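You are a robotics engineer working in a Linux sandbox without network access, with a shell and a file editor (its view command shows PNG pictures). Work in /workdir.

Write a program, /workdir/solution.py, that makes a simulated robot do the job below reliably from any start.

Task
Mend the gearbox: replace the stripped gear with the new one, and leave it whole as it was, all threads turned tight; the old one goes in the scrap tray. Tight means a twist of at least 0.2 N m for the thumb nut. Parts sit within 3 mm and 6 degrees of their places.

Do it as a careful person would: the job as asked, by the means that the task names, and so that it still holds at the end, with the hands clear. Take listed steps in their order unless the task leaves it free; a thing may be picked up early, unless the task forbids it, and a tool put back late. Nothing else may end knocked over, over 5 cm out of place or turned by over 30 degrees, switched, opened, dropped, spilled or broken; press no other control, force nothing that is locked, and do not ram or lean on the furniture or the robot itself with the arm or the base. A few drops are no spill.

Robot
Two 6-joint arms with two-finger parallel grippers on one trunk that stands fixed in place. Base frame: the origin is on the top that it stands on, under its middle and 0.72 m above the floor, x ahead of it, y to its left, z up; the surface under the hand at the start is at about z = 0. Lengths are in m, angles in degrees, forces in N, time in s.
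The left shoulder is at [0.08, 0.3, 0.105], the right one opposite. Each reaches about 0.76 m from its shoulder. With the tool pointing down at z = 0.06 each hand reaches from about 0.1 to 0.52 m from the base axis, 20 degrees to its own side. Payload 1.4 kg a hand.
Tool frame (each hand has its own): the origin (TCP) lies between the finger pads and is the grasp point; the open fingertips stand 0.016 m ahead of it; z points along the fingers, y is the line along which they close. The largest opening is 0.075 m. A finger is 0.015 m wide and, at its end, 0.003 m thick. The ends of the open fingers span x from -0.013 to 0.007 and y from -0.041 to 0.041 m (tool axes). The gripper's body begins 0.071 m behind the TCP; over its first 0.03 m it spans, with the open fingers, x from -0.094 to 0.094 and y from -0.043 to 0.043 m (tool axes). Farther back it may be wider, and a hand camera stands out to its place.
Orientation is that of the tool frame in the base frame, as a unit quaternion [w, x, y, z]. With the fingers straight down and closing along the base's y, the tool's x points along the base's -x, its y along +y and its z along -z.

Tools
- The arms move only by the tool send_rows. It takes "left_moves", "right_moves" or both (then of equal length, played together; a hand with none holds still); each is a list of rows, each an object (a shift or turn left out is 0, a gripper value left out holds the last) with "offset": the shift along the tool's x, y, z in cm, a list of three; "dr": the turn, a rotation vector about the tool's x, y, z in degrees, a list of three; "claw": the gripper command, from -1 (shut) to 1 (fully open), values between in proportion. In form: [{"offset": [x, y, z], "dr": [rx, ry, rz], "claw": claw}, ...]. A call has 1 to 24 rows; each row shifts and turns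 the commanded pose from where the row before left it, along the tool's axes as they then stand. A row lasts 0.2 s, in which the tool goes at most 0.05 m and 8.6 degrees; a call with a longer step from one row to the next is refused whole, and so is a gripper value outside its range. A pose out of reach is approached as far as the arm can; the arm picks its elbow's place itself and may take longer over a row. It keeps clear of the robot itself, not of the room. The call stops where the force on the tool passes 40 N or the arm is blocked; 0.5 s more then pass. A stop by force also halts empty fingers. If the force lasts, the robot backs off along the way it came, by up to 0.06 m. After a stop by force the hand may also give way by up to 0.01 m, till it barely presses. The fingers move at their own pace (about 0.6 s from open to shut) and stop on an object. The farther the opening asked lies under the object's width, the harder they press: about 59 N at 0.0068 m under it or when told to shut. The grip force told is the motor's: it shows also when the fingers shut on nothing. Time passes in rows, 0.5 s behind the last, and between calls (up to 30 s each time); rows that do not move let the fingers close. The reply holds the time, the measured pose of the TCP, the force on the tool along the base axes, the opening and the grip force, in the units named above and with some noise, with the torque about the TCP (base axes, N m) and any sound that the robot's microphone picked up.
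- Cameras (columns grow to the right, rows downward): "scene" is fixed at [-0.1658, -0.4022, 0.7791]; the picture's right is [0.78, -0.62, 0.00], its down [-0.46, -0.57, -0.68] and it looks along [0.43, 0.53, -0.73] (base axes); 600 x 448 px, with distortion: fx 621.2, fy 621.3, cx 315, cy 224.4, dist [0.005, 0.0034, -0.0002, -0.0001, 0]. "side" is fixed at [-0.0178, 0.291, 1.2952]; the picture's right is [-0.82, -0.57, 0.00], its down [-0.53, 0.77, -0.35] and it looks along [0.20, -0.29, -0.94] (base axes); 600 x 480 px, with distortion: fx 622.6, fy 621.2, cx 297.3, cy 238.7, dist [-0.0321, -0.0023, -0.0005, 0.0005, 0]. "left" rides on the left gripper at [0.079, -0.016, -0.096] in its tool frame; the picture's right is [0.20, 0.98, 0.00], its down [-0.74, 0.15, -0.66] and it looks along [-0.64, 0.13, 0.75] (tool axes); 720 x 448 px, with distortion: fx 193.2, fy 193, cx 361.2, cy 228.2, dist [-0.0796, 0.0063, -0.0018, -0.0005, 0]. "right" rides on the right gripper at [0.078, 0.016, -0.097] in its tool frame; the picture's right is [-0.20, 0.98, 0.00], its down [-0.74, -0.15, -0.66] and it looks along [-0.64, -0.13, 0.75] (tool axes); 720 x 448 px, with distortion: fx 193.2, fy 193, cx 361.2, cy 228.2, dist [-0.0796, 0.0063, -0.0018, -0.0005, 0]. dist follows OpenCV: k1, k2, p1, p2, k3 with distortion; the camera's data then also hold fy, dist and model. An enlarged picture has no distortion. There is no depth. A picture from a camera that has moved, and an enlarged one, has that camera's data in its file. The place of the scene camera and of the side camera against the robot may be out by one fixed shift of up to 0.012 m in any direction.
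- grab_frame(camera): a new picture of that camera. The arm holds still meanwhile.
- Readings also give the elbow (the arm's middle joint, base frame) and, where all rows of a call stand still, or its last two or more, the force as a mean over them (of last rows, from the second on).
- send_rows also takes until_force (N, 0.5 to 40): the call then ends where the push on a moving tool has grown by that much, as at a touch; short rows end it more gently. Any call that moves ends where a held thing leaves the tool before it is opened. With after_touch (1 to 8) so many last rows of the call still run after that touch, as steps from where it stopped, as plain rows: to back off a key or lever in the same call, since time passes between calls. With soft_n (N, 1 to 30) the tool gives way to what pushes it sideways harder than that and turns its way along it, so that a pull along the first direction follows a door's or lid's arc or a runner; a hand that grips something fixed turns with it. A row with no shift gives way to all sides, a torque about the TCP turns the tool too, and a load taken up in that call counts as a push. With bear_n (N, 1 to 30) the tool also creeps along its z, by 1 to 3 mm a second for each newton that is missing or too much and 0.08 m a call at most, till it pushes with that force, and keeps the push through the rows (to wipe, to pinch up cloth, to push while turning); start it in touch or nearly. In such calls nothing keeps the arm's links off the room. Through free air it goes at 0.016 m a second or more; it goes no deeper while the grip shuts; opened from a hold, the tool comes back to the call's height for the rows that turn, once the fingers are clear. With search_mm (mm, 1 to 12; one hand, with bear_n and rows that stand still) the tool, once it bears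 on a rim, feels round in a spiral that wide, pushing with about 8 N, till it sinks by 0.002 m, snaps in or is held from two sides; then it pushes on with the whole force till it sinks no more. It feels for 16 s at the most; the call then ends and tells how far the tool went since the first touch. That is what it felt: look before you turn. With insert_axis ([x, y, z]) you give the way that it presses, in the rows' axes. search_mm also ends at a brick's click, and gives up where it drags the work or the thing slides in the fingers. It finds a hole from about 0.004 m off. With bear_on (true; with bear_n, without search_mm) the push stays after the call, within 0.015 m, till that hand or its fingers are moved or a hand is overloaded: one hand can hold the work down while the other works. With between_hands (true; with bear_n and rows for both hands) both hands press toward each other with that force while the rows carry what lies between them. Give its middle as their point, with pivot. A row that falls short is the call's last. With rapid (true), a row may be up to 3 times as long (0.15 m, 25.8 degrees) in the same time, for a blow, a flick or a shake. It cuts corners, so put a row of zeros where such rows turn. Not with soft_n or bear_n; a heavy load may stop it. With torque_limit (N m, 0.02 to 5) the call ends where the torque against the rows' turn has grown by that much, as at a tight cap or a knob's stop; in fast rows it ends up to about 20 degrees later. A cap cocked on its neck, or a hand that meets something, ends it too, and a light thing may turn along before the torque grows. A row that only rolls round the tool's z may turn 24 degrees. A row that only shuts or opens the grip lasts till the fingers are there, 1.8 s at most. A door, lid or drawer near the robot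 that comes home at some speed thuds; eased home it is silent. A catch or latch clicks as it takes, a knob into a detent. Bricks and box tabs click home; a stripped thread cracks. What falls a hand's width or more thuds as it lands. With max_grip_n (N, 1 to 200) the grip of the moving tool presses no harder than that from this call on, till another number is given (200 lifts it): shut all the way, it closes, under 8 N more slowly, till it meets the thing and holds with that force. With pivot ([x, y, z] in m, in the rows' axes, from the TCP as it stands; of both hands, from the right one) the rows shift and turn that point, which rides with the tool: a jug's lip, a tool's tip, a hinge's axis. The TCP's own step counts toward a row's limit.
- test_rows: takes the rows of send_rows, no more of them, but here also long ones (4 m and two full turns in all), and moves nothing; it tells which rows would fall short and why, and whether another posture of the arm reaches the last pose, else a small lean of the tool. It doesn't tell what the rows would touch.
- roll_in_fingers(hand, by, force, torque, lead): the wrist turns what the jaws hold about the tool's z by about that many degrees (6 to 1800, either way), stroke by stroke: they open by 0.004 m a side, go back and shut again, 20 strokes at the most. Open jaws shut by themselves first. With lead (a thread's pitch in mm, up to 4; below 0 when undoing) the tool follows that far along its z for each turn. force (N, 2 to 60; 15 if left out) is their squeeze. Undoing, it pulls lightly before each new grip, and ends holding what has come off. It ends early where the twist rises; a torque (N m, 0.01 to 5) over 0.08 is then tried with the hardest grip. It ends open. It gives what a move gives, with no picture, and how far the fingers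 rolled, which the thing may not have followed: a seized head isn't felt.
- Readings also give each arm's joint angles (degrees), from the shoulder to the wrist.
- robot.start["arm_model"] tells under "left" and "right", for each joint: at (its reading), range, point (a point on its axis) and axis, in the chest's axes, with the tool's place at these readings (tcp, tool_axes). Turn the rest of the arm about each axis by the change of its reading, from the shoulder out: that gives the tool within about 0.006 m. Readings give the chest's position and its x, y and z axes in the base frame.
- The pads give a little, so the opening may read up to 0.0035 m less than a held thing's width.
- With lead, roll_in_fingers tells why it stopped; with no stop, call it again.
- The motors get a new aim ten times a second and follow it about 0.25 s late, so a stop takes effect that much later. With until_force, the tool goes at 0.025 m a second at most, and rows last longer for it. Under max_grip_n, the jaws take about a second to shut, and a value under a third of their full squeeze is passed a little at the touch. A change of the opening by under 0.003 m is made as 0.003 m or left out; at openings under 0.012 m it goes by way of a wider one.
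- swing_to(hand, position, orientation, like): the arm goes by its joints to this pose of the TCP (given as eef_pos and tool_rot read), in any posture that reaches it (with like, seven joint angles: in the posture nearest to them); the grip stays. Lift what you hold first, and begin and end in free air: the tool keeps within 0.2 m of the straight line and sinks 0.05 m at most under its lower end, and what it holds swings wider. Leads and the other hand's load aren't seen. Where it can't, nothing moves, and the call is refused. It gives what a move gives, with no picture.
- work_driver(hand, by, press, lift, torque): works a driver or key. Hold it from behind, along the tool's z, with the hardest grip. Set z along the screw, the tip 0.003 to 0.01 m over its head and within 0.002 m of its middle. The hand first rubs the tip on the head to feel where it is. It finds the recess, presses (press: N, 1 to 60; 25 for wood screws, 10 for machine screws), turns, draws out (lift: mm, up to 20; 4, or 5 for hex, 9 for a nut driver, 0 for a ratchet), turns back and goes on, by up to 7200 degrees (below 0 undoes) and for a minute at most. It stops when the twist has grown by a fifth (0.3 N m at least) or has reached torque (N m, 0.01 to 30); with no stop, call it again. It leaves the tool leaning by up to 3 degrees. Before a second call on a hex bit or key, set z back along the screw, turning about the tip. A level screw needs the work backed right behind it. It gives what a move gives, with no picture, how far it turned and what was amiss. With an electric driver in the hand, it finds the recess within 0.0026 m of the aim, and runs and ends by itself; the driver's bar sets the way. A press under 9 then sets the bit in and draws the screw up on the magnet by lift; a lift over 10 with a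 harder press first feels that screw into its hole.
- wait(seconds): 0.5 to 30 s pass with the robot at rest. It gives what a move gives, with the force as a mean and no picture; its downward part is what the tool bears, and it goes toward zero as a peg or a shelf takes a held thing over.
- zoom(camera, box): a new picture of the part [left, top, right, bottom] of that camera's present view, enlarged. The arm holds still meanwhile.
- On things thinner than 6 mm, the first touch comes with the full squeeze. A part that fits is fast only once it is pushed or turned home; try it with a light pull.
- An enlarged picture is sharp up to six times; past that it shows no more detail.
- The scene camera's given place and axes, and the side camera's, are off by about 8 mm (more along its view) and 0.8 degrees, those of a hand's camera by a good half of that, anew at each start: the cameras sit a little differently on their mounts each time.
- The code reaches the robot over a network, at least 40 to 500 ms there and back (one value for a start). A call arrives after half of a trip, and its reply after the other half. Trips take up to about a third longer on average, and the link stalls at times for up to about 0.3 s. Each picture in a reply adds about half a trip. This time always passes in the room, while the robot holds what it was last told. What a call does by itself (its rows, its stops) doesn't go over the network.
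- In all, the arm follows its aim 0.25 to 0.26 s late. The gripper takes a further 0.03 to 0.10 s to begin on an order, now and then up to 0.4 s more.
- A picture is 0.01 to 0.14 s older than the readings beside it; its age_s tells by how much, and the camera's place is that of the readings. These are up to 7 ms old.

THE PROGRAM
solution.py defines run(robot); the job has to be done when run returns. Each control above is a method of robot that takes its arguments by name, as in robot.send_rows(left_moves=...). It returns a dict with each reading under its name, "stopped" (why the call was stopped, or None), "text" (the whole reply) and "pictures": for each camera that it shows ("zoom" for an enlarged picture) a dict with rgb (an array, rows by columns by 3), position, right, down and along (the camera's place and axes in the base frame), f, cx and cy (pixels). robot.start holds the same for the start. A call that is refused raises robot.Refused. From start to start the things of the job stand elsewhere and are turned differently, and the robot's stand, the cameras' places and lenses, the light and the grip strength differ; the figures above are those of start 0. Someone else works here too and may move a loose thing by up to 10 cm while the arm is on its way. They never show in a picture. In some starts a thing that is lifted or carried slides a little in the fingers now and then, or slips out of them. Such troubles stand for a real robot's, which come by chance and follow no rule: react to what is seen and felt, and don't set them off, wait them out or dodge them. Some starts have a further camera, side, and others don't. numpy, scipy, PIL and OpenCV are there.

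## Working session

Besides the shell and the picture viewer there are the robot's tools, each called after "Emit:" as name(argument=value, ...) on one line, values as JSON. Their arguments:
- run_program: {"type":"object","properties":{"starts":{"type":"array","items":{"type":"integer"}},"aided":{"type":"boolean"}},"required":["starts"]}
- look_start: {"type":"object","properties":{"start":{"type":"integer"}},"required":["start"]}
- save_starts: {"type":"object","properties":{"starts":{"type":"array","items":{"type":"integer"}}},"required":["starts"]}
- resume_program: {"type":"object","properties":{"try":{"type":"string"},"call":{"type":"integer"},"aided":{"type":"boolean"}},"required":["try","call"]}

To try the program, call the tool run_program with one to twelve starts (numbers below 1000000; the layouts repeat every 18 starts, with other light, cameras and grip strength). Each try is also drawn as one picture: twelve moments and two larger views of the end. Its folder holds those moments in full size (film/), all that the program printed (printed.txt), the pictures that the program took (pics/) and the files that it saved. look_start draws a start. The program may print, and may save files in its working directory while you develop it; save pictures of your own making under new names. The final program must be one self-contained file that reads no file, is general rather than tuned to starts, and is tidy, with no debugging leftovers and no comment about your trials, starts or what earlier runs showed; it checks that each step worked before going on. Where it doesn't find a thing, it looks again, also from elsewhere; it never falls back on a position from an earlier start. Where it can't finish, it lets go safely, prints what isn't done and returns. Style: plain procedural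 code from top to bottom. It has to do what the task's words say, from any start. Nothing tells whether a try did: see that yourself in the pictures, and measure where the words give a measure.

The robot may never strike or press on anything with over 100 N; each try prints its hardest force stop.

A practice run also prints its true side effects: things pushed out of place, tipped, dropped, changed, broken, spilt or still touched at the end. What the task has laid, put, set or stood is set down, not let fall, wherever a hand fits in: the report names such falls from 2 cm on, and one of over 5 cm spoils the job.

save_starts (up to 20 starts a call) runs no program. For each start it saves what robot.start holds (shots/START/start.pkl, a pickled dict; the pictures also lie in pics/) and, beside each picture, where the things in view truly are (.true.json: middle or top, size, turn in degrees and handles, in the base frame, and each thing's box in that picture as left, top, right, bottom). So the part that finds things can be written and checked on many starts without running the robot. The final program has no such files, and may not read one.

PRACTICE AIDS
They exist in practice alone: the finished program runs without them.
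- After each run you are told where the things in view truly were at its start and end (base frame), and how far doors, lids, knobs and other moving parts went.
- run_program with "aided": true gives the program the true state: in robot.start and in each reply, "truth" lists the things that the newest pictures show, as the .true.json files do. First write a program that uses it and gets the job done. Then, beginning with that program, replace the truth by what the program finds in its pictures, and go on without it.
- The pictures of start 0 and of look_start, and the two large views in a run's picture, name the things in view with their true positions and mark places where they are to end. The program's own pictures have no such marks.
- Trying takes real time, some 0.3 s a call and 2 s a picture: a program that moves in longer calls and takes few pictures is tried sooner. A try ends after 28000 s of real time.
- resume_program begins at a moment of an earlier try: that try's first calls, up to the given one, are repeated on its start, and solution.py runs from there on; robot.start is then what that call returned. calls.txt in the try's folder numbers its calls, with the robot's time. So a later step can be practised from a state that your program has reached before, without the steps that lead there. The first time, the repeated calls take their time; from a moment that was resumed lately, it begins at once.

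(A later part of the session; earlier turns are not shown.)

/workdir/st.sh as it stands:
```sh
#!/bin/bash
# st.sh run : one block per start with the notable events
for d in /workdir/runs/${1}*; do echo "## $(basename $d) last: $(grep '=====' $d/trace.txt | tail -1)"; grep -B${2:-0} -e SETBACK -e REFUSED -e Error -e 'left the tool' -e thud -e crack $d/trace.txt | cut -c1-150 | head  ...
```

Emit:
run_program(starts=[303,310,311,312,313,314,315,316], aided=true)

```text
start 303: the program ran to its end; ended at 1478 s after 907 calls; force stops 0; side effects: none; picture: runs/057_start303/film.png
truly, at the start (base frame, m): gearbox base middle [0.303, 0.208, 0.038], turned -50.0 degrees; output gear middle [0.342, 0.162, 0.054], turned -50.0 degrees; gear middle [0.297, -0.03, 0.016], turned 21.0 degrees; blue gear middle [0.287, 0.227, 0.04], turned -50.0 degrees; pillar middle [0.23, 0.293, 0.035], turned -50.0 degrees; pillar middle [0.375, 0.123, 0.035], turned -50.0 degrees; gearbox cover middle [0.303, 0.208, 0.063], turned -50.0 degrees; thumb nut middle [0.23, 0.293, 0.07], turned -50.0 degrees; thumb nut middle [0.375, 0.123, 0.07], turned -50.0 degrees; winch motor middle [0.259, 0.259, 0.082], turned -50.0 degrees; spool middle [0.342, 0.162, 0.088], turned -50.0 degrees; stripped gear middle [0.314, 0.195, 0.03], turned -50.0 degrees; scrap tray top [0.274, 0.56, 0.004], turned -87.0 degrees; leaflet middle [0.556, 0.152, 0.133], turned -94.0 degrees; scrap tray middle [0.274, 0.56, 0.015], turned -87.0 degrees
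truly, at the end (base frame, m): gearbox base middle [0.297, 0.204, 0.038], turned -47.0 degrees; output gear middle [0.338, 0.16, 0.054], turned -45.0 degrees; spacer middle [0.28, 0.222, 0.019], turned -47.0 degrees; gear middle [0.309, 0.191, 0.03], turned 36.0 degrees; blue gear middle [0.28, 0.222, 0.04], turned -46.0 degrees; spacer middle [0.309, 0.191, 0.05], turned -46.0 degrees; pillar middle [0.22, 0.285, 0.035], turned -47.0 degrees; pillar middle [0.374, 0.122, 0.035], turned -47.0 degrees; gearbox cover middle [0.297, 0.203, 0.063], turned -47.0 degrees; shaft collar middle [0.338, 0.16, 0.068], turned -48.0 degrees; thumb nut middle [0.22, 0.285, 0.07], turned -174.0 degrees; thumb nut middle [0.373, 0.122, 0.07], turned 35.0 degrees; winch motor middle [0.251, 0.252, 0.082], turned -48.0 degrees; spool middle [0.338, 0.16, 0.088], turned -46.0 degrees; stripped gear middle [0.273, 0.56, 0.02], turned 41.0 degrees; scrap tray top [0.274, 0.56, 0.004], turned -87.0 degrees
The gearbox is mended, and the stripped gear lies in the scrap tray.

start 310: the program ran to its end; ended at 1483 s after 978 calls; force stops 0; side effects: none; picture: runs/057_start310/film.png
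truly, at the start (base frame, m): gearbox base middle [0.316, -0.17, 0.038], turned -76.0 degrees; output gear middle [0.331, -0.228, 0.054], turned -76.0 degrees; gear middle [0.176, -0.063, 0.016], turned 59.0 degrees; blue gear middle [0.31, -0.146, 0.04], turned -76.0 degrees; pillar middle [0.289, -0.061, 0.035], turned -76.0 degrees; gearbox cover middle [0.316, -0.17, 0.063], turned -76.0 degrees; thumb nut middle [0.289, -0.061, 0.07], turned -76.0 degrees; thumb nut middle [0.344, -0.279, 0.07], turned -76.0 degrees; winch motor middle [0.3, -0.105, 0.082], turned -76.0 degrees; spool middle [0.331, -0.228, 0.088], turned -76.0 degrees; stripped gear middle [0.321, -0.187, 0.03], turned -76.0 degrees; scrap tray top [0.324, 0.16, 0.004], turned -87.0 degrees; scrap tray middle [0.324, 0.16, 0.015], turned -87.0 degrees; leaflet middle [0.515, -0.109, 0.133], turned -93.0 degrees
truly, at the end (base frame, m): gearbox base middle [0.314, -0.171, 0.038], turned -76.0 degrees; output gear middle [0.329, -0.229, 0.054], turned -76.0 degrees; gear middle [0.319, -0.188, 0.03], turned -18.0 degrees; blue gear middle [0.308, -0.147, 0.04], turned -76.0 degrees; pillar middle [0.287, -0.062, 0.035], turned -76.0 degrees; pillar middle [0.341, -0.279, 0.035], turned -76.0 degrees; gearbox cover middle [0.315, -0.17, 0.063], turned -76.0 degrees; shaft collar middle [0.329, -0.229, 0.068], turned -75.0 degrees; thumb nut middle [0.287, -0.062, 0.07], turned 162.0 degrees; thumb nut middle [0.341, -0.279, 0.07], turned -86.0 degrees; winch motor middle [0.298, -0.105, 0.082], turned -76.0 degrees; spool middle [0.329, -0.229, 0.088], turned -76.0 degrees; stripped gear middle [0.327, 0.162, 0.02], turned 62.0 degrees; scrap tray top [0.324, 0.16, 0.004], turned -87.0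 degrees; scrap tray middle [0.324, 0.16, 0.015], turned -87.0 degrees; leaflet middle [0.515, -0.109, 0.133], turned -93.0 degrees
The gearbox is mended, and the stripped gear lies in the scrap tray.

start 311: the program ran to its end; ended at 2300 s after 1351 calls; force stops 0; side effects: none; picture: runs/057_start311/film.png
truly, at the start (base frame, m): gearbox base middle [0.211, 0.024, 0.038], turned -143.0 degrees; output gear middle [0.162, -0.012, 0.054], turned -143.0 degrees; gear middle [0.255, -0.28, 0.016], turned -46.0 degrees; blue gear middle [0.23, 0.038, 0.04], turned -143.0 degrees; pillar middle [0.3, 0.091, 0.035], turned -143.0 degrees; pillar middle [0.121, -0.043, 0.035], turned -143.0 degrees; gearbox cover middle [0.211, 0.024, 0.063], turned -143.0 degrees; shaft collar middle [0.162, -0.012, 0.068], turned -143.0 degrees; thumb nut middle [0.3, 0.091, 0.07], turned -143.0 degrees; thumb nut middle [0.121, -0.043, 0.07], turned -143.0 degrees; winch motor middle [0.264, 0.064, 0.082], turned -143.0 degrees; spool middle [0.162, -0.012, 0.088], turned -143.0 degrees; stripped gear middle [0.196, 0.013, 0.03], turned -143.0 degrees; scrap tray top [0.274, 0.31, 0.004], turned -87.0 degrees; scrap tray middle [0.274, 0.31, 0.015], turned -87.0 degrees; leaflet middle [0.467, 0.009, 0.133], turned -86.0 degrees
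truly, at the end (base frame, m): gearbox base middle [0.208, 0.024, 0.038], turned -146.0 degrees; output gear middle [0.158, -0.011, 0.054], turned -141.0 degrees; gear middle [0.194, 0.013, 0.03], turned 170.0 degrees; blue gear middle [0.228, 0.037, 0.04], turned -148.0 degrees; pillar middle [0.3, 0.087, 0.035], turned -146.0 degrees; pillar middle [0.115, -0.04, 0.035], turned -146.0 degrees; gearbox cover middle [0.208, 0.023, 0.063], turned -146.0 degrees; thumb nut middle [0.3, 0.087, 0.07], turned -59.0 degrees; thumb nut middle [0.116, -0.04, 0.07], turned 100.0 degrees; winch motor middle [0.263, 0.061, 0.082], turned -146.0 degrees; spool middle [0.158, -0.011, 0.088], turned -141.0 degrees; stripped gear middle [0.273, 0.312, 0.02], turned 123.0 degrees; scrap tray top [0.274, 0.31, 0.004], turned -87.0 degrees; scrap tray middle [0.274, 0.31, 0.015], turned -87.0 degrees
The gearbox is mended, and the stripped gear lies in the scrap tray.

start 312: the program ran to its end; ended at 1458 s after 949 calls; force stops 0; side effects: none; picture: runs/057_start312/film.png
truly, at the start (base frame, m): gearbox base middle [0.203, -0.041, 0.038], turned -80.0 degrees; output gear middle [0.213, -0.1, 0.054], turned -80.0 degrees; spacer middle [0.198, -0.017, 0.019], turned -80.0 degrees; gear middle [0.258, -0.254, 0.016], turned -114.0 degrees; blue gear middle [0.198, -0.017, 0.04], turned -80.0 degrees; pillar middle [0.183, 0.07, 0.035], turned -80.0 degrees; pillar middle [0.222, -0.151, 0.035], turned -80.0 degrees; gearbox cover middle [0.203, -0.041, 0.063], turned -80.0 degrees; shaft collar middle [0.213, -0.1, 0.068], turned -80.0 degrees; thumb nut middle [0.183, 0.07, 0.07], turned -80.0 degrees; thumb nut middle [0.222, -0.151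, 0.07], turned -80.0 degrees; winch motor middle [0.191, 0.025, 0.082], turned -80.0 degrees; spool middle [0.213, -0.1, 0.088], turned -80.0 degrees; stripped gear middle [0.206, -0.058, 0.03], turned -80.0 degrees; scrap tray top [0.324, 0.26, 0.004], turned -87.0 degrees; scrap tray middle [0.324, 0.26, 0.015], turned -87.0 degrees
truly, at the end (base frame, m): gearbox base middle [0.202, -0.042, 0.038], turned -80.0 degrees; output gear middle [0.213, -0.101, 0.054], turned -82.0 degrees; spacer middle [0.198, -0.018, 0.019], turned -81.0 degrees; gear middle [0.205, -0.059, 0.03], turned 170.0 degrees; blue gear middle [0.198, -0.018, 0.04], turned -80.0 degrees; spacer middle [0.205, -0.059, 0.05], turned -78.0 degrees; pillar middle [0.183, 0.069, 0.035], turned -80.0 degrees; pillar middle [0.221, -0.152, 0.035], turned -80.0 degrees; gearbox cover middle [0.202, -0.042, 0.063], turned -80.0 degrees; shaft collar middle [0.213, -0.101, 0.068], turned -80.0 degrees; thumb nut middle [0.183, 0.069, 0.07], turned -144.0 degrees; thumb nut middle [0.222, -0.152, 0.07], turned -147.0 degrees; winch motor middle [0.191, 0.024, 0.082], turned -80.0 degrees; spool middle [0.213, -0.101, 0.088], turned -82.0 degrees; stripped gear middle [0.325, 0.26, 0.02], turned 115.0 degrees; scrap tray top [0.324, 0.26, 0.004], turned -87.0 degrees
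The gearbox is mended, and the stripped gear lies in the scrap tray.

start 313: the program ran to its end; ended at 1475 s after 930 calls; force stops 0; side effects: none; picture: runs/057_start313/film.png
truly, at the start (base frame, m): gearbox base middle [0.235, 0.003, 0.038], turned -119.0 degrees; output gear middle [0.205, -0.05, 0.054], turned -119.0 degrees; spacer middle [0.247, 0.024, 0.019], turned -119.0 degrees; gear middle [0.239, -0.266, 0.016], turned -180.0 degrees; blue gear middle [0.247, 0.024, 0.04], turned -119.0 degrees; pillar middle [0.289, 0.101, 0.035], turned -119.0 degrees; pillar middle [0.18, -0.095, 0.035], turned -119.0 degrees; gearbox cover middle [0.235, 0.003, 0.063], turned -119.0 degrees; shaft collar middle [0.205, -0.05, 0.068], turned -119.0 degrees; thumb nut middle [0.289, 0.101, 0.07], turned -119.0 degrees; thumb nut middle [0.18, -0.095, 0.07], turned -119.0 degrees; winch motor middle [0.267, 0.061, 0.082], turned -119.0 degrees; spool middle [0.205, -0.05, 0.088], turned -119.0 degrees; stripped gear middle [0.226, -0.013, 0.03], turned -119.0 degrees; scrap tray top [0.324, 0.26, 0.004], turned -87.0 degrees; scrap tray middle [0.324, 0.26, 0.015], turned -87.0 degrees
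truly, at the end (base frame, m): gearbox base middle [0.236, 0.002, 0.038], turned -119.0 degrees; output gear middle [0.207, -0.05, 0.054], turned -119.0 degrees; spacer middle [0.248, 0.024, 0.019], turned -119.0 degrees; gear middle [0.227, -0.013, 0.03], turned 62.0 degrees; blue gear middle [0.248, 0.024, 0.04], turned -119.0 degrees; pillar middle [0.182, -0.096, 0.035], turned -118.0 degrees; gearbox cover middle [0.236, 0.002, 0.063], turned -119.0 degrees; shaft collar middle [0.206, -0.05, 0.068], turned -119.0 degrees; thumb nut middle [0.289, 0.101, 0.07], turned -110.0 degrees; thumb nut middle [0.182, -0.096, 0.07], turned 167.0 degrees; winch motor middle [0.268, 0.061, 0.082], turned -119.0 degrees; spool middle [0.207, -0.05, 0.088], turned -119.0 degrees; stripped gear middle [0.323, 0.266, 0.02], turned 122.0 degrees; scrap tray top [0.324, 0.26, 0.004], turned -87.0 degrees; scrap tray middle [0.324, 0.26, 0.015], turned -87.0 degrees
The gearbox is mended, and the stripped gear lies in the scrap tray.

start 314: the program ran to its end; ended at 1707 s after 1204 calls; force stops 0; side effects: none; picture: runs/057_start314/film.png
truly, at the start (base frame, m): gearbox base middle [0.362, 0.04, 0.038], turned -134.0 degrees; output gear middle [0.32, -0.003, 0.054], turned -134.0 degrees; spacer middle [0.379, 0.057, 0.019], turned -134.0 degrees; gear middle [0.188, -0.177, 0.016], turned -138.0 degrees; blue gear middle [0.379, 0.057, 0.04], turned -134.0 degrees; pillar middle [0.44, 0.12, 0.035], turned -134.0 degrees; pillar middle [0.284, -0.041, 0.035], turned -134.0 degrees; gearbox cover middle [0.362, 0.04, 0.063], turned -134.0 degrees; shaft collar middle [0.32, -0.003, 0.068], turned -134.0 degrees; thumb nut middle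 [0.44, 0.12, 0.07], turned -134.0 degrees; thumb nut middle [0.284, -0.041, 0.07], turned -134.0 degrees; winch motor middle [0.409, 0.088, 0.082], turned -134.0 degrees; spool middle [0.32, -0.003, 0.088], turned -134.0 degrees; stripped gear middle [0.35, 0.027, 0.03], turned -134.0 degrees; scrap tray top [0.249, 0.306, 0.004], turned 4.0 degrees; scrap tray middle [0.249, 0.306, 0.015], turned 4.0 degrees
truly, at the end (base frame, m): gearbox base middle [0.36, 0.043, 0.038], turned -135.0 degrees; output gear middle [0.317, 0.0, 0.054], turned -132.0 degrees; gear middle [0.347, 0.03, 0.03], turned 35.0 degrees; blue gear middle [0.377, 0.061, 0.04], turned -135.0 degrees; spacer middle [0.347, 0.031, 0.05], turned -134.0 degrees; pillar middle [0.438, 0.123, 0.035], turned -135.0 degrees; gearbox cover middle [0.359, 0.043, 0.063], turned -135.0 degrees; thumb nut middle [0.438, 0.122, 0.07], turned -88.0 degrees; thumb nut middle [0.281, -0.037, 0.07], turned -143.0 degrees; winch motor middle [0.407, 0.09, 0.082], turned -135.0 degrees; spool middle [0.317, 0.0, 0.088], turned -132.0 degrees; stripped gear middle [0.244, 0.307, 0.02], turned 6.0 degrees; scrap tray top [0.249, 0.306, 0.004], turned 4.0 degrees; scrap tray middle [0.249, 0.306, 0.015], turned 4.0 degrees
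The gearbox is mended, and the stripped gear lies in the scrap tray.

start 315: the program ran to its end; ended at 1592 s after 973 calls; force stops 0; side effects: none; picture: runs/057_start315/film.png
truly, at the start (base frame, m): gearbox base middle [0.256, -0.044, 0.038], turned -118.0 degrees; output gear middle [0.228, -0.097, 0.054], turned -118.0 degrees; spacer middle [0.268, -0.022, 0.019], turned -118.0 degrees; gear middle [0.427, -0.307, 0.016], turned -48.0 degrees; blue gear middle [0.268, -0.022, 0.04], turned -118.0 degrees; pillar middle [0.309, 0.055, 0.035], turned -118.0 degrees; pillar middle [0.204, -0.143, 0.035], turned -118.0 degrees; gearbox cover middle [0.256, -0.044, 0.063], turned -118.0 degrees; shaft collar middle [0.228, -0.097, 0.068], turned -118.0 degrees; thumb nut middle [0.309, 0.055, 0.07], turned -118.0 degrees; thumb nut middle [0.204, -0.143, 0.07], turned -118.0 degrees; winch motor middle [0.288, 0.015, 0.082], turned -118.0 degrees; spool middle [0.228, -0.097, 0.088], turned -118.0 degrees; stripped gear middle [0.248, -0.06, 0.03], turned -118.0 degrees; scrap tray top [0.324, 0.26, 0.004], turned -87.0 degrees; scrap tray middle [0.324, 0.26, 0.015], turned -87.0 degrees
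truly, at the end (base frame, m): gearbox base middle [0.257, -0.046, 0.038], turned -116.0 degrees; output gear middle [0.231, -0.1, 0.054], turned -116.0 degrees; spacer middle [0.268, -0.024, 0.019], turned -117.0 degrees; gear middle [0.25, -0.062, 0.03], turned -151.0 degrees; blue gear middle [0.268, -0.024, 0.04], turned -117.0 degrees; spacer middle [0.25, -0.062, 0.05], turned -114.0 degrees; pillar middle [0.208, -0.146, 0.035], turned -116.0 degrees; gearbox cover middle [0.257, -0.046, 0.063], turned -116.0 degrees; shaft collar middle [0.231, -0.1, 0.068], turned -116.0 degrees; thumb nut middle [0.306, 0.055, 0.07], turned -123.0 degrees; thumb nut middle [0.208, -0.147, 0.07], turned 179.0 degrees; winch motor middle [0.287, 0.014, 0.082], turned -116.0 degrees; spool middle [0.231, -0.1, 0.088], turned -116.0 degrees; stripped gear middle [0.321, 0.261, 0.02], turned 109.0 degrees; scrap tray top [0.324, 0.26, 0.004], turned -87.0 degrees; scrap tray middle [0.324, 0.26, 0.015], turned -87.0 degrees
The gearbox is mended, and the stripped gear lies in the scrap tray.

start 316: the program ran to its end; ended at 1793 s after 994 calls; force stops 0; side effects: none; picture: runs/057_start316/film.png
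truly, at the start (base frame, m): gearbox base middle [0.2, -0.009, 0.038], turned -109.0 degrees; output gear middle [0.18, -0.066, 0.054], turned -109.0 degrees; gear middle [0.284, -0.214, 0.016], turned 152.0 degrees; blue gear middle [0.208, 0.014, 0.04], turned -109.0 degrees; pillar middle [0.237, 0.096, 0.035], turned -109.0 degrees; pillar middle [0.163, -0.115, 0.035], turned -109.0 degrees; gearbox cover middle [0.2, -0.009, 0.063], turned -109.0 degrees; shaft collar middle [0.18, -0.066, 0.068], turned -109.0 degrees; thumb nut middle [0.237, 0.096, 0.07], turned -109.0 degrees; thumb nut middle [0.163, -0.115, 0.07], turned -109.0 degrees; winch motor middle [0.222, 0.054, 0.082], turned -109.0 degrees; spool middle [0.18, -0.066, 0.088], turned -109.0 degrees; stripped gear middle [0.194, -0.026, 0.03], turned -109.0 degrees; scrap tray top [0.324, 0.26, 0.004], turned -87.0 degrees; leaflet middle [0.53, -0.197, 0.133], turned -109.0 degrees; scrap tray middle [0.324, 0.26, 0.015], turned -87.0 degrees
truly, at the end (base frame, m): gearbox base middle [0.2, -0.009, 0.038], turned -110.0 degrees; output gear middle [0.179, -0.065, 0.054], turned -111.0 degrees; spacer middle [0.208, 0.014, 0.019], turned -110.0 degrees; gear middle [0.193, -0.026, 0.03], turned 45.0 degrees; blue gear middle [0.208, 0.014, 0.04], turned -111.0 degrees; spacer middle [0.194, -0.026, 0.05], turned -110.0 degrees; pillar middle [0.239, 0.096, 0.035], turned -110.0 degrees; pillar middle [0.161, -0.114, 0.035], turned -110.0 degrees; gearbox cover middle [0.2, -0.009, 0.063], turned -110.0 degrees; shaft collar middle [0.179, -0.066, 0.068], turned -110.0 degrees; thumb nut middle [0.239, 0.096, 0.07], turned 169.0 degrees; thumb nut middle [0.161, -0.114, 0.07], turned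 -95.0 degrees; winch motor middle [0.223, 0.053, 0.082], turned -110.0 degrees; spool middle [0.179, -0.065, 0.088], turned -110.0 degrees; stripped gear middle [0.323, 0.261, 0.02], turned 115.0 degrees; scrap tray top [0.324, 0.26, 0.004], turned -87.0 degrees
The gearbox is mended, and the stripped gear lies in the scrap tray.
```

```bash
cd /workdir && cp old/final_v11.py solution.py; ./st.sh 057 0 6; python3 t22.py 057 | awk '{printf "%s %s %s %s %s | ", $1,$2,$(NF-2),$(NF-1),$NF}'
```

```text
## 057_start303 last: [862 1407s] ===== spool box
## 057_start310 last: [935 1425s] ===== spool box
[220 350s] send_rows stopped in row 5 (right hand): the held thing left the tool; the commanded pose is now the measured one stopped in row 5 (right h
[220 350s] SETBACK the nut by the motor has left the fingers
## 057_start311 last: [1305 2210s] ===== spool box
## 057_start312 last: [905 1395s] ===== spool box
## 057_start313 last: [881 1390s] ===== spool box
## 057_start314 last: [1157 1636s] ===== spool box
## 057_start315 last: [928 1523s] ===== spool box
[345 624s] send_rows stopped in row 15 (right hand): the held thing left the tool; the commanded pose is now the measured one heard: thud|stopped in r
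[345 624s] SETBACK the cover has left the fingers
## 057_start316 last: [944 1690s] ===== spool box
[587 1062s] send_rows stopped in row 3 (left hand): the held thing left the tool; the commanded pose is now the measured one stopped in row 3 (left ha
[587 1062s] SETBACK the nut by the motor has left the fingers
303 motor 33@9 36@11 55@13 | 303 spool 32@8 37@11 48@12b-1 | 310 motor 19@5 41@8 44@11 | 310 spool 10@3 33 49@17 | 311 motor 22@8 40@11 40@13 | 311 spool 26 32@0 47@3 | 312 motor 32@5 37@8 40@10 | 312 spool 30@10b-1 37@12b-1 41@15b-1 | 313 motor 37@2 38@5 48@8 | 313 spool 32@6 38@8 43@11 | 314 motor 27@8 35@10 49@12 | 314 spool 31 35@0 48@3 | 315 motor 37@11 37@13 40@15 | 315 spool 21 39@0 41@3 | 316 motor 32@9 40@11 46@14 | 316 spool 33@10 37@11 57@13 | 
```

```bash
cd /workdir && python3 final.py && wc -l solution.py && cp solution.py old/final_v12.py && python3 -m py_compile solution.py && echo ok
```

```text
unused globals set()
unused in match_look {'score'}
2396 lines
2395 solution.py
ok
```

Emit:
run_program(starts=[1016,1017,1018,1019,1020,1021,1022,1023])

```text
start 1016: the program ran to its end; ended at 2285 s after 1254 calls; force stops 0; side effects: none; picture: runs/058_start1016/film.png
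truly, at the start (base frame, m): gearbox base middle [0.362, 0.04, 0.038], turned -134.0 degrees; output gear middle [0.32, -0.003, 0.054], turned -134.0 degrees; spacer middle [0.379, 0.057, 0.019], turned -134.0 degrees; gear middle [0.188, -0.177, 0.016], turned -138.0 degrees; blue gear middle [0.379, 0.057, 0.04], turned -134.0 degrees; pillar middle [0.44, 0.12, 0.035], turned -134.0 degrees; pillar middle [0.284, -0.041, 0.035], turned -134.0 degrees; gearbox cover middle [0.362, 0.04, 0.063], turned -134.0 degrees; shaft collar middle [0.32, -0.003, 0.068], turned -134.0 degrees; thumb nut middle [0.44, 0.12, 0.07], turned -134.0 degrees; thumb nut middle [0.284, -0.041, 0.07], turned -134.0 degrees; winch motor middle [0.409, 0.088, 0.082], turned -134.0 degrees; spool middle [0.32, -0.003, 0.088], turned -134.0 degrees; stripped gear middle [0.35, 0.027, 0.03], turned -134.0 degrees; scrap tray top [0.249, 0.306, 0.004], turned 4.0 degrees; scrap tray middle [0.249, 0.306, 0.015], turned 4.0 degrees
truly, at the end (base frame, m): gearbox base middle [0.362, 0.045, 0.038], turned -135.0 degrees; output gear middle [0.319, 0.002, 0.054], turned -136.0 degrees; gear middle [0.349, 0.033, 0.03], turned -70.0 degrees; blue gear middle [0.379, 0.063, 0.04], turned -148.0 degrees; spacer middle [0.349, 0.033, 0.05], turned -136.0 degrees; pillar middle [0.441, 0.124, 0.035], turned -135.0 degrees; pillar middle [0.282, -0.034, 0.035], turned -135.0 degrees; gearbox cover middle [0.361, 0.045, 0.063], turned -135.0 degrees; shaft collar middle [0.318, 0.003, 0.068], turned -135.0 degrees; thumb nut middle [0.441, 0.124, 0.07], turned 12.0 degrees; thumb nut middle [0.282, -0.034, 0.07], turned 179.0 degrees; winch motor middle [0.409, 0.092, 0.082], turned -135.0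 degrees; spool middle [0.319, 0.002, 0.088], turned -135.0 degrees; stripped gear middle [0.248, 0.307, 0.02], turned 6.0 degrees; scrap tray top [0.249, 0.306, 0.004], turned 4.0 degrees; scrap tray middle [0.249, 0.306, 0.015], turned 4.0 degrees
The gearbox is mended, and the stripped gear lies in the scrap tray.

start 1017: the program ran to its end; ended at 1729 s after 976 calls; force stops 0; side effects: none; picture: runs/058_start1017/film.png
truly, at the start (base frame, m): gearbox base middle [0.256, -0.044, 0.038], turned -118.0 degrees; output gear middle [0.228, -0.097, 0.054], turned -118.0 degrees; gear middle [0.427, -0.307, 0.016], turned -48.0 degrees; blue gear middle [0.268, -0.022, 0.04], turned -118.0 degrees; pillar middle [0.309, 0.055, 0.035], turned -118.0 degrees; pillar middle [0.204, -0.143, 0.035], turned -118.0 degrees; gearbox cover middle [0.256, -0.044, 0.063], turned -118.0 degrees; shaft collar middle [0.228, -0.097, 0.068], turned -118.0 degrees; thumb nut middle [0.309, 0.055, 0.07], turned -118.0 degrees; thumb nut middle [0.204, -0.143, 0.07], turned -118.0 degrees; winch motor middle [0.288, 0.015, 0.082], turned -118.0 degrees; spool middle [0.228, -0.097, 0.088], turned -118.0 degrees; stripped gear middle [0.248, -0.06, 0.03], turned -118.0 degrees; scrap tray top [0.324, 0.26, 0.004], turned -87.0 degrees; scrap tray middle [0.324, 0.26, 0.015], turned -87.0 degrees; leaflet middle [0.538, 0.025, 0.133], turned -93.0 degrees
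truly, at the end (base frame, m): gearbox base middle [0.266, -0.05, 0.038], turned -120.0 degrees; output gear middle [0.237, -0.102, 0.054], turned -115.0 degrees; gear middle [0.258, -0.066, 0.03], turned -166.0 degrees; blue gear middle [0.278, -0.029, 0.04], turned -120.0 degrees; spacer middle [0.257, -0.065, 0.05], turned -120.0 degrees; pillar middle [0.211, -0.147, 0.035], turned -120.0 degrees; gearbox cover middle [0.266, -0.051, 0.063], turned -120.0 degrees; shaft collar middle [0.236, -0.103, 0.068], turned -118.0 degrees; thumb nut middle [0.322, 0.047, 0.07], turned -123.0 degrees; thumb nut middle [0.211, -0.147, 0.07], turned -131.0 degrees; winch motor middle [0.3, 0.008, 0.082], turned -120.0 degrees; spool middle [0.237, -0.102, 0.088], turned -115.0 degrees; stripped gear middle [0.321, 0.261, 0.02], turned 116.0 degrees; scrap tray top [0.324, 0.26, 0.004], turned -87.0 degrees; scrap tray middle [0.324, 0.26, 0.015], turned -87.0 degrees
The gearbox is mended, and the stripped gear lies in the scrap tray.

start 1018: the program ran to its end; ended at 1428 s after 944 calls; force stops 0; side effects: none; picture: runs/058_start1018/film.png
truly, at the start (base frame, m): gearbox base middle [0.2, -0.009, 0.038], turned -109.0 degrees; output gear middle [0.18, -0.066, 0.054], turned -109.0 degrees; spacer middle [0.208, 0.014, 0.019], turned -109.0 degrees; gear middle [0.284, -0.214, 0.016], turned 152.0 degrees; blue gear middle [0.208, 0.014, 0.04], turned -109.0 degrees; pillar middle [0.237, 0.096, 0.035], turned -109.0 degrees; pillar middle [0.163, -0.115, 0.035], turned -109.0 degrees; gearbox cover middle [0.2, -0.009, 0.063], turned -109.0 degrees; shaft collar middle [0.18, -0.066, 0.068], turned -109.0 degrees; thumb nut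 middle [0.237, 0.096, 0.07], turned -109.0 degrees; thumb nut middle [0.163, -0.115, 0.07], turned -109.0 degrees; winch motor middle [0.222, 0.054, 0.082], turned -109.0 degrees; spool middle [0.18, -0.066, 0.088], turned -109.0 degrees; stripped gear middle [0.194, -0.026, 0.03], turned -109.0 degrees; scrap tray top [0.324, 0.26, 0.004], turned -87.0 degrees; leaflet middle [0.53, -0.197, 0.133], turned -109.0 degrees
truly, at the end (base frame, m): gearbox base middle [0.203, -0.01, 0.038], turned -113.0 degrees; output gear middle [0.18, -0.066, 0.054], turned -113.0 degrees; gear middle [0.196, -0.027, 0.03], turned 42.0 degrees; blue gear middle [0.212, 0.013, 0.04], turned -113.0 degrees; spacer middle [0.196, -0.027, 0.05], turned -112.0 degrees; pillar middle [0.245, 0.093, 0.035], turned -113.0 degrees; gearbox cover middle [0.203, -0.011, 0.063], turned -113.0 degrees; thumb nut middle [0.246, 0.093, 0.07], turned 155.0 degrees; thumb nut middle [0.16, -0.114, 0.07], turned -113.0 degrees; winch motor middle [0.228, 0.051, 0.082], turned -113.0 degrees; spool middle [0.18, -0.066, 0.088], turned -113.0 degrees; stripped gear middle [0.324, 0.262, 0.02], turned 115.0 degrees; scrap tray top [0.324, 0.26, 0.004], turned -87.0 degrees; scrap tray middle [0.324, 0.26, 0.015], turned -87.0 degrees; leaflet middle [0.53, -0.197, 0.133], turned -109.0 degrees
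The gearbox is mended, and the stripped gear lies in the scrap tray.

start 1019: the program ran to its end; ended at 2098 s after 1271 calls; force stops 0; side effects: none; picture: runs/058_start1019/film.png
truly, at the start (base frame, m): gearbox base middle [0.324, 0.014, 0.038], turned -109.0 degrees; output gear middle [0.304, -0.043, 0.054], turned -109.0 degrees; gear middle [0.347, -0.265, 0.016], turned 147.0 degrees; blue gear middle [0.332, 0.037, 0.04], turned -109.0 degrees; pillar middle [0.36, 0.12, 0.035], turned -109.0 degrees; pillar middle [0.288, -0.092, 0.035], turned -109.0 degrees; gearbox cover middle [0.324, 0.014, 0.063], turned -109.0 degrees; shaft collar middle [0.304, -0.043, 0.068], turned -109.0 degrees; thumb nut middle [0.36, 0.12, 0.07], turned -109.0 degrees; thumb nut middle [0.288, -0.092, 0.07], turned -109.0 degrees; winch motor middle [0.345, 0.077, 0.082], turned -109.0 degrees; spool middle [0.304, -0.043, 0.088], turned -109.0 degrees; stripped gear middle [0.318, -0.003, 0.03], turned -109.0 degrees; scrap tray top [0.324, 0.26, 0.004], turned -87.0 degrees; scrap tray middle [0.324, 0.26, 0.015], turned -87.0 degrees; leaflet middle [0.552, -0.003, 0.133], turned -82.0 degrees
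truly, at the end (base frame, m): gearbox base middle [0.323, 0.017, 0.038], turned -109.0 degrees; output gear middle [0.304, -0.04, 0.054], turned -104.0 degrees; spacer middle [0.331, 0.04, 0.019], turned -109.0 degrees; gear middle [0.318, 0.0, 0.03], turned 26.0 degrees; blue gear middle [0.331, 0.041, 0.04], turned -109.0 degrees; spacer middle [0.318, 0.001, 0.05], turned -109.0 degrees; pillar middle [0.359, 0.124, 0.035], turned -109.0 degrees; pillar middle [0.287, -0.089, 0.035], turned -109.0 degrees; gearbox cover middle [0.323, 0.017, 0.063], turned -109.0 degrees; shaft collar middle [0.304, -0.039, 0.068], turned -108.0 degrees; thumb nut middle [0.359, 0.124, 0.07], turned -96.0 degrees; thumb nut middle [0.288, -0.089, 0.07], turned 146.0 degrees; winch motor middle [0.344, 0.081, 0.082], turned -109.0 degrees; spool middle [0.304, -0.04, 0.088], turned -104.0 degrees; stripped gear middle [0.325, 0.262, 0.02], turned 91.0 degrees; scrap tray top [0.324, 0.26, 0.004], turned -87.0 degrees
The gearbox is mended, and the stripped gear lies in the scrap tray.

start 1020: the program ran to its end; ended at 1812 s after 1116 calls; force stops 0; side effects: none; picture: runs/058_start1020/film.png
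truly, at the start (base frame, m): gearbox base middle [0.332, -0.098, 0.038], turned -85.0 degrees; output gear middle [0.337, -0.158, 0.054], turned -85.0 degrees; gear middle [0.159, -0.222, 0.016], turned -127.0 degrees; blue gear middle [0.33, -0.073, 0.04], turned -85.0 degrees; pillar middle [0.323, 0.014, 0.035], turned -85.0 degrees; pillar middle [0.342, -0.209, 0.035], turned -85.0 degrees; gearbox cover middle [0.332, -0.098, 0.063], turned -85.0 degrees; shaft collar middle [0.337, -0.158, 0.068], turned -85.0 degrees; thumb nut middle [0.323, 0.014, 0.07], turned -85.0 degrees; thumb nut middle [0.342, -0.209, 0.07], turned -85.0 degrees; winch motor middle [0.327, -0.031, 0.082], turned -85.0 degrees; spool middle [0.337, -0.158, 0.088], turned -85.0 degrees; stripped gear middle [0.334, -0.115, 0.03], turned -85.0 degrees; scrap tray top [0.274, 0.21, 0.004], turned -87.0 degrees; scrap tray middle [0.274, 0.21, 0.015], turned -87.0 degrees; leaflet middle [0.535, -0.012, 0.133], turned -97.0 degrees
truly, at the end (base frame, m): gearbox base middle [0.331, -0.099, 0.038], turned -87.0 degrees; output gear middle [0.334, -0.159, 0.054], turned -85.0 degrees; spacer middle [0.33, -0.074, 0.019], turned -87.0 degrees; gear middle [0.332, -0.117, 0.03], turned 143.0 degrees; blue gear middle [0.33, -0.074, 0.04], turned -87.0 degrees; spacer middle [0.332, -0.116, 0.05], turned -86.0 degrees; pillar middle [0.325, 0.013, 0.035], turned -88.0 degrees; pillar middle [0.337, -0.211, 0.035], turned -87.0 degrees; gearbox cover middle [0.331, -0.099, 0.063], turned -87.0 degrees; shaft collar middle [0.334, -0.159, 0.068], turned -88.0 degrees; thumb nut middle [0.325, 0.013, 0.07], turned -128.0 degrees; thumb nut middle [0.337, -0.211, 0.07], turned -129.0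 degrees; winch motor middle [0.328, -0.033, 0.082], turned -87.0 degrees; spool middle [0.334, -0.159, 0.088], turned -85.0 degrees; stripped gear middle [0.273, 0.207, 0.02], turned 52.0 degrees; scrap tray top [0.274, 0.21, 0.004], turned -87.0 degrees
The gearbox is mended, and the stripped gear lies in the scrap tray.

start 1021: the program ran to its end; ended at 1596 s after 1138 calls; force stops 0; side effects: none; picture: runs/058_start1021/film.png
truly, at the start (base frame, m): gearbox base middle [0.266, 0.033, 0.038], turned -121.0 degrees; output gear middle [0.234, -0.019, 0.054], turned -121.0 degrees; gear middle [0.22, -0.217, 0.016], turned 25.0 degrees; blue gear middle [0.279, 0.054, 0.04], turned -121.0 degrees; pillar middle [0.324, 0.128, 0.035], turned -121.0 degrees; pillar middle [0.207, -0.063, 0.035], turned -121.0 degrees; gearbox cover middle [0.266, 0.033, 0.063], turned -121.0 degrees; thumb nut middle [0.324, 0.128, 0.07], turned -121.0 degrees; thumb nut middle [0.207, -0.063, 0.07], turned -121.0 degrees; winch motor middle [0.301, 0.09, 0.082], turned -121.0 degrees; spool middle [0.234, -0.019, 0.088], turned -121.0 degrees; stripped gear middle [0.256, 0.018, 0.03], turned -121.0 degrees; scrap tray top [0.274, 0.31, 0.004], turned -87.0 degrees; scrap tray middle [0.274, 0.31, 0.015], turned -87.0 degrees; leaflet middle [0.498, -0.153, 0.133], turned -91.0 degrees
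truly, at the end (base frame, m): gearbox base middle [0.268, 0.034, 0.038], turned -124.0 degrees; output gear middle [0.235, -0.016, 0.054], turned -124.0 degrees; gear middle [0.258, 0.02, 0.03], turned -98.0 degrees; blue gear middle [0.281, 0.055, 0.04], turned -124.0 degrees; spacer middle [0.258, 0.019, 0.05], turned -114.0 degrees; pillar middle [0.33, 0.127, 0.035], turned -124.0 degrees; pillar middle [0.205, -0.059, 0.035], turned -124.0 degrees; gearbox cover middle [0.268, 0.034, 0.063], turned -124.0 degrees; thumb nut middle [0.331, 0.127, 0.07], turned -133.0 degrees; thumb nut middle [0.206, -0.059, 0.07], turned 150.0 degrees; winch motor middle [0.305, 0.09, 0.082], turned -124.0 degrees; spool middle [0.235, -0.016, 0.088], turned -123.0 degrees; stripped gear middle [0.271, 0.31, 0.02], turned 125.0 degrees; scrap tray top [0.274, 0.31, 0.004], turned -87.0 degrees; scrap tray middle [0.274, 0.31, 0.015], turned -87.0 degrees; leaflet middle [0.498, -0.153, 0.133], turned -91.0 degrees
The gearbox is mended, and the stripped gear lies in the scrap tray.

start 1022: the program ran to its end; ended at 1711 s after 1119 calls; force stops 0; side effects: none; picture: runs/058_start1022/film.png
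truly, at the start (base frame, m): gearbox base middle [0.375, -0.167, 0.038], turned -104.0 degrees; output gear middle [0.36, -0.226, 0.054], turned -104.0 degrees; gear middle [0.233, -0.08, 0.016], turned 77.0 degrees; blue gear middle [0.381, -0.143, 0.04], turned -104.0 degrees; pillar middle [0.402, -0.059, 0.035], turned -104.0 degrees; pillar middle [0.347, -0.276, 0.035], turned -104.0 degrees; gearbox cover middle [0.375, -0.167, 0.063], turned -104.0 degrees; thumb nut middle [0.402, -0.059, 0.07], turned -104.0 degrees; thumb nut middle [0.347, -0.276, 0.07], turned -104.0 degrees; winch motor middle [0.391, -0.102, 0.082], turned -104.0 degrees; spool middle [0.36, -0.226, 0.088], turned -104.0 degrees; stripped gear middle [0.37, -0.184, 0.03], turned -104.0 degrees; scrap tray top [0.324, 0.26, 0.004], turned -87.0 degrees; scrap tray middle [0.324, 0.26, 0.015], turned -87.0 degrees; leaflet middle [0.599, -0.03, 0.133], turned -93.0 degrees
truly, at the end (base frame, m): gearbox base middle [0.376, -0.168, 0.038], turned -105.0 degrees; output gear middle [0.36, -0.226, 0.054], turned -107.0 degrees; gear middle [0.371, -0.185, 0.03], turned 145.0 degrees; blue gear middle [0.382, -0.144, 0.04], turned -105.0 degrees; pillar middle [0.405, -0.06, 0.035], turned -105.0 degrees; pillar middle [0.346, -0.276, 0.035], turned -105.0 degrees; gearbox cover middle [0.376, -0.168, 0.063], turned -105.0 degrees; shaft collar middle [0.36, -0.226, 0.068], turned -105.0 degrees; thumb nut middle [0.405, -0.06, 0.07], turned -126.0 degrees; thumb nut middle [0.346, -0.276, 0.07], turned -170.0 degrees; winch motor middle [0.394, -0.103, 0.082], turned -105.0 degrees; spool middle [0.36, -0.226, 0.088], turned -108.0 degrees; stripped gear middle [0.321, 0.26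, 0.02], turned 92.0 degrees; scrap tray top [0.324, 0.26, 0.004], turned -87.0 degrees; scrap tray middle [0.324, 0.26, 0.015], turned -87.0 degrees
The gearbox is mended, and the stripped gear lies in the scrap tray.

start 1023: the program ran to its end; ended at 1405 s after 940 calls; force stops 0; side effects: none; picture: runs/058_start1023/film.png
truly, at the start (base frame, m): gearbox base middle [0.303, 0.208, 0.038], turned -50.0 degrees; output gear middle [0.342, 0.162, 0.054], turned -50.0 degrees; gear middle [0.297, -0.03, 0.016], turned 21.0 degrees; blue gear middle [0.287, 0.227, 0.04], turned -50.0 degrees; pillar middle [0.23, 0.293, 0.035], turned -50.0 degrees; pillar middle [0.375, 0.123, 0.035], turned -50.0 degrees; gearbox cover middle [0.303, 0.208, 0.063], turned -50.0 degrees; shaft collar middle [0.342, 0.162, 0.068], turned -50.0 degrees; thumb nut middle [0.23, 0.293, 0.07], turned -50.0 degrees; thumb nut middle [0.375, 0.123, 0.07], turned -50.0 degrees; winch motor middle [0.259, 0.259, 0.082], turned -50.0 degrees; spool middle [0.342, 0.162, 0.088], turned -50.0 degrees; stripped gear middle [0.314, 0.195, 0.03], turned -50.0 degrees; scrap tray top [0.274, 0.56, 0.004], turned -87.0 degrees; leaflet middle [0.556, 0.152, 0.133], turned -94.0 degrees; scrap tray middle [0.274, 0.56, 0.015], turned -87.0 degrees
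truly, at the end (base frame, m): gearbox base middle [0.296, 0.202, 0.038], turned -50.0 degrees; output gear middle [0.335, 0.156, 0.054], turned -47.0 degrees; spacer middle [0.28, 0.221, 0.019], turned -52.0 degrees; gear middle [0.307, 0.188, 0.03], turned 32.0 degrees; blue gear middle [0.28, 0.221, 0.04], turned -50.0 degrees; spacer middle [0.307, 0.188, 0.05], turned -49.0 degrees; pillar middle [0.224, 0.288, 0.035], turned -50.0 degrees; gearbox cover middle [0.296, 0.202, 0.063], turned -50.0 degrees; shaft collar middle [0.334, 0.156, 0.068], turned -48.0 degrees; thumb nut middle [0.224, 0.288, 0.07], turned -142.0 degrees; thumb nut middle [0.368, 0.116, 0.07], turned -28.0 degrees; winch motor middle [0.253, 0.253, 0.082], turned -50.0 degrees; spool middle [0.335, 0.156, 0.088], turned -48.0 degrees; stripped gear middle [0.272, 0.559, 0.02], turned 52.0 degrees; scrap tray top [0.274, 0.56, 0.004], turned -87.0 degrees; scrap tray middle [0.274, 0.56, 0.015], turned -87.0 degrees
The gearbox is mended, and the stripped gear lies in the scrap tray.
```

```bash
cd /workdir && for s in 1016 1017 1018 1019 1020 1021 1022 1023; do echo "== $s"; grep grab_frame runs/058_start$s/calls.txt | awk '$1>60' | cut -c1-80 | head -12; done; head -5 runs/058_start1016/calls.txt
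```

```text
== 1016
540 1007.4 s grab_frame
564 1059.5 s grab_frame
567 1065.3 s grab_frame
== 1017
420 783.7 s grab_frame
== 1018
429 696.9 s grab_frame
== 1019
530 903.6 s grab_frame
695 1167.8 s grab_frame
698 1172.5 s grab_frame
722 1214.7 s grab_frame
746 1259.5 s grab_frame
== 1020
372 643.6 s grab_frame
445 743.9 s grab_frame
== 1021
491 715.0 s grab_frame
== 1022
503 794.0 s grab_frame
528 830.0 s grab_frame
531 834.1 s grab_frame
== 1023
413 664.4 s grab_frame
1 1.0 s swing_to
2 3.8 s send_rows
3 5.0 s send_rows
4 5.5 s zoom
5 7.1 s send_rows
```

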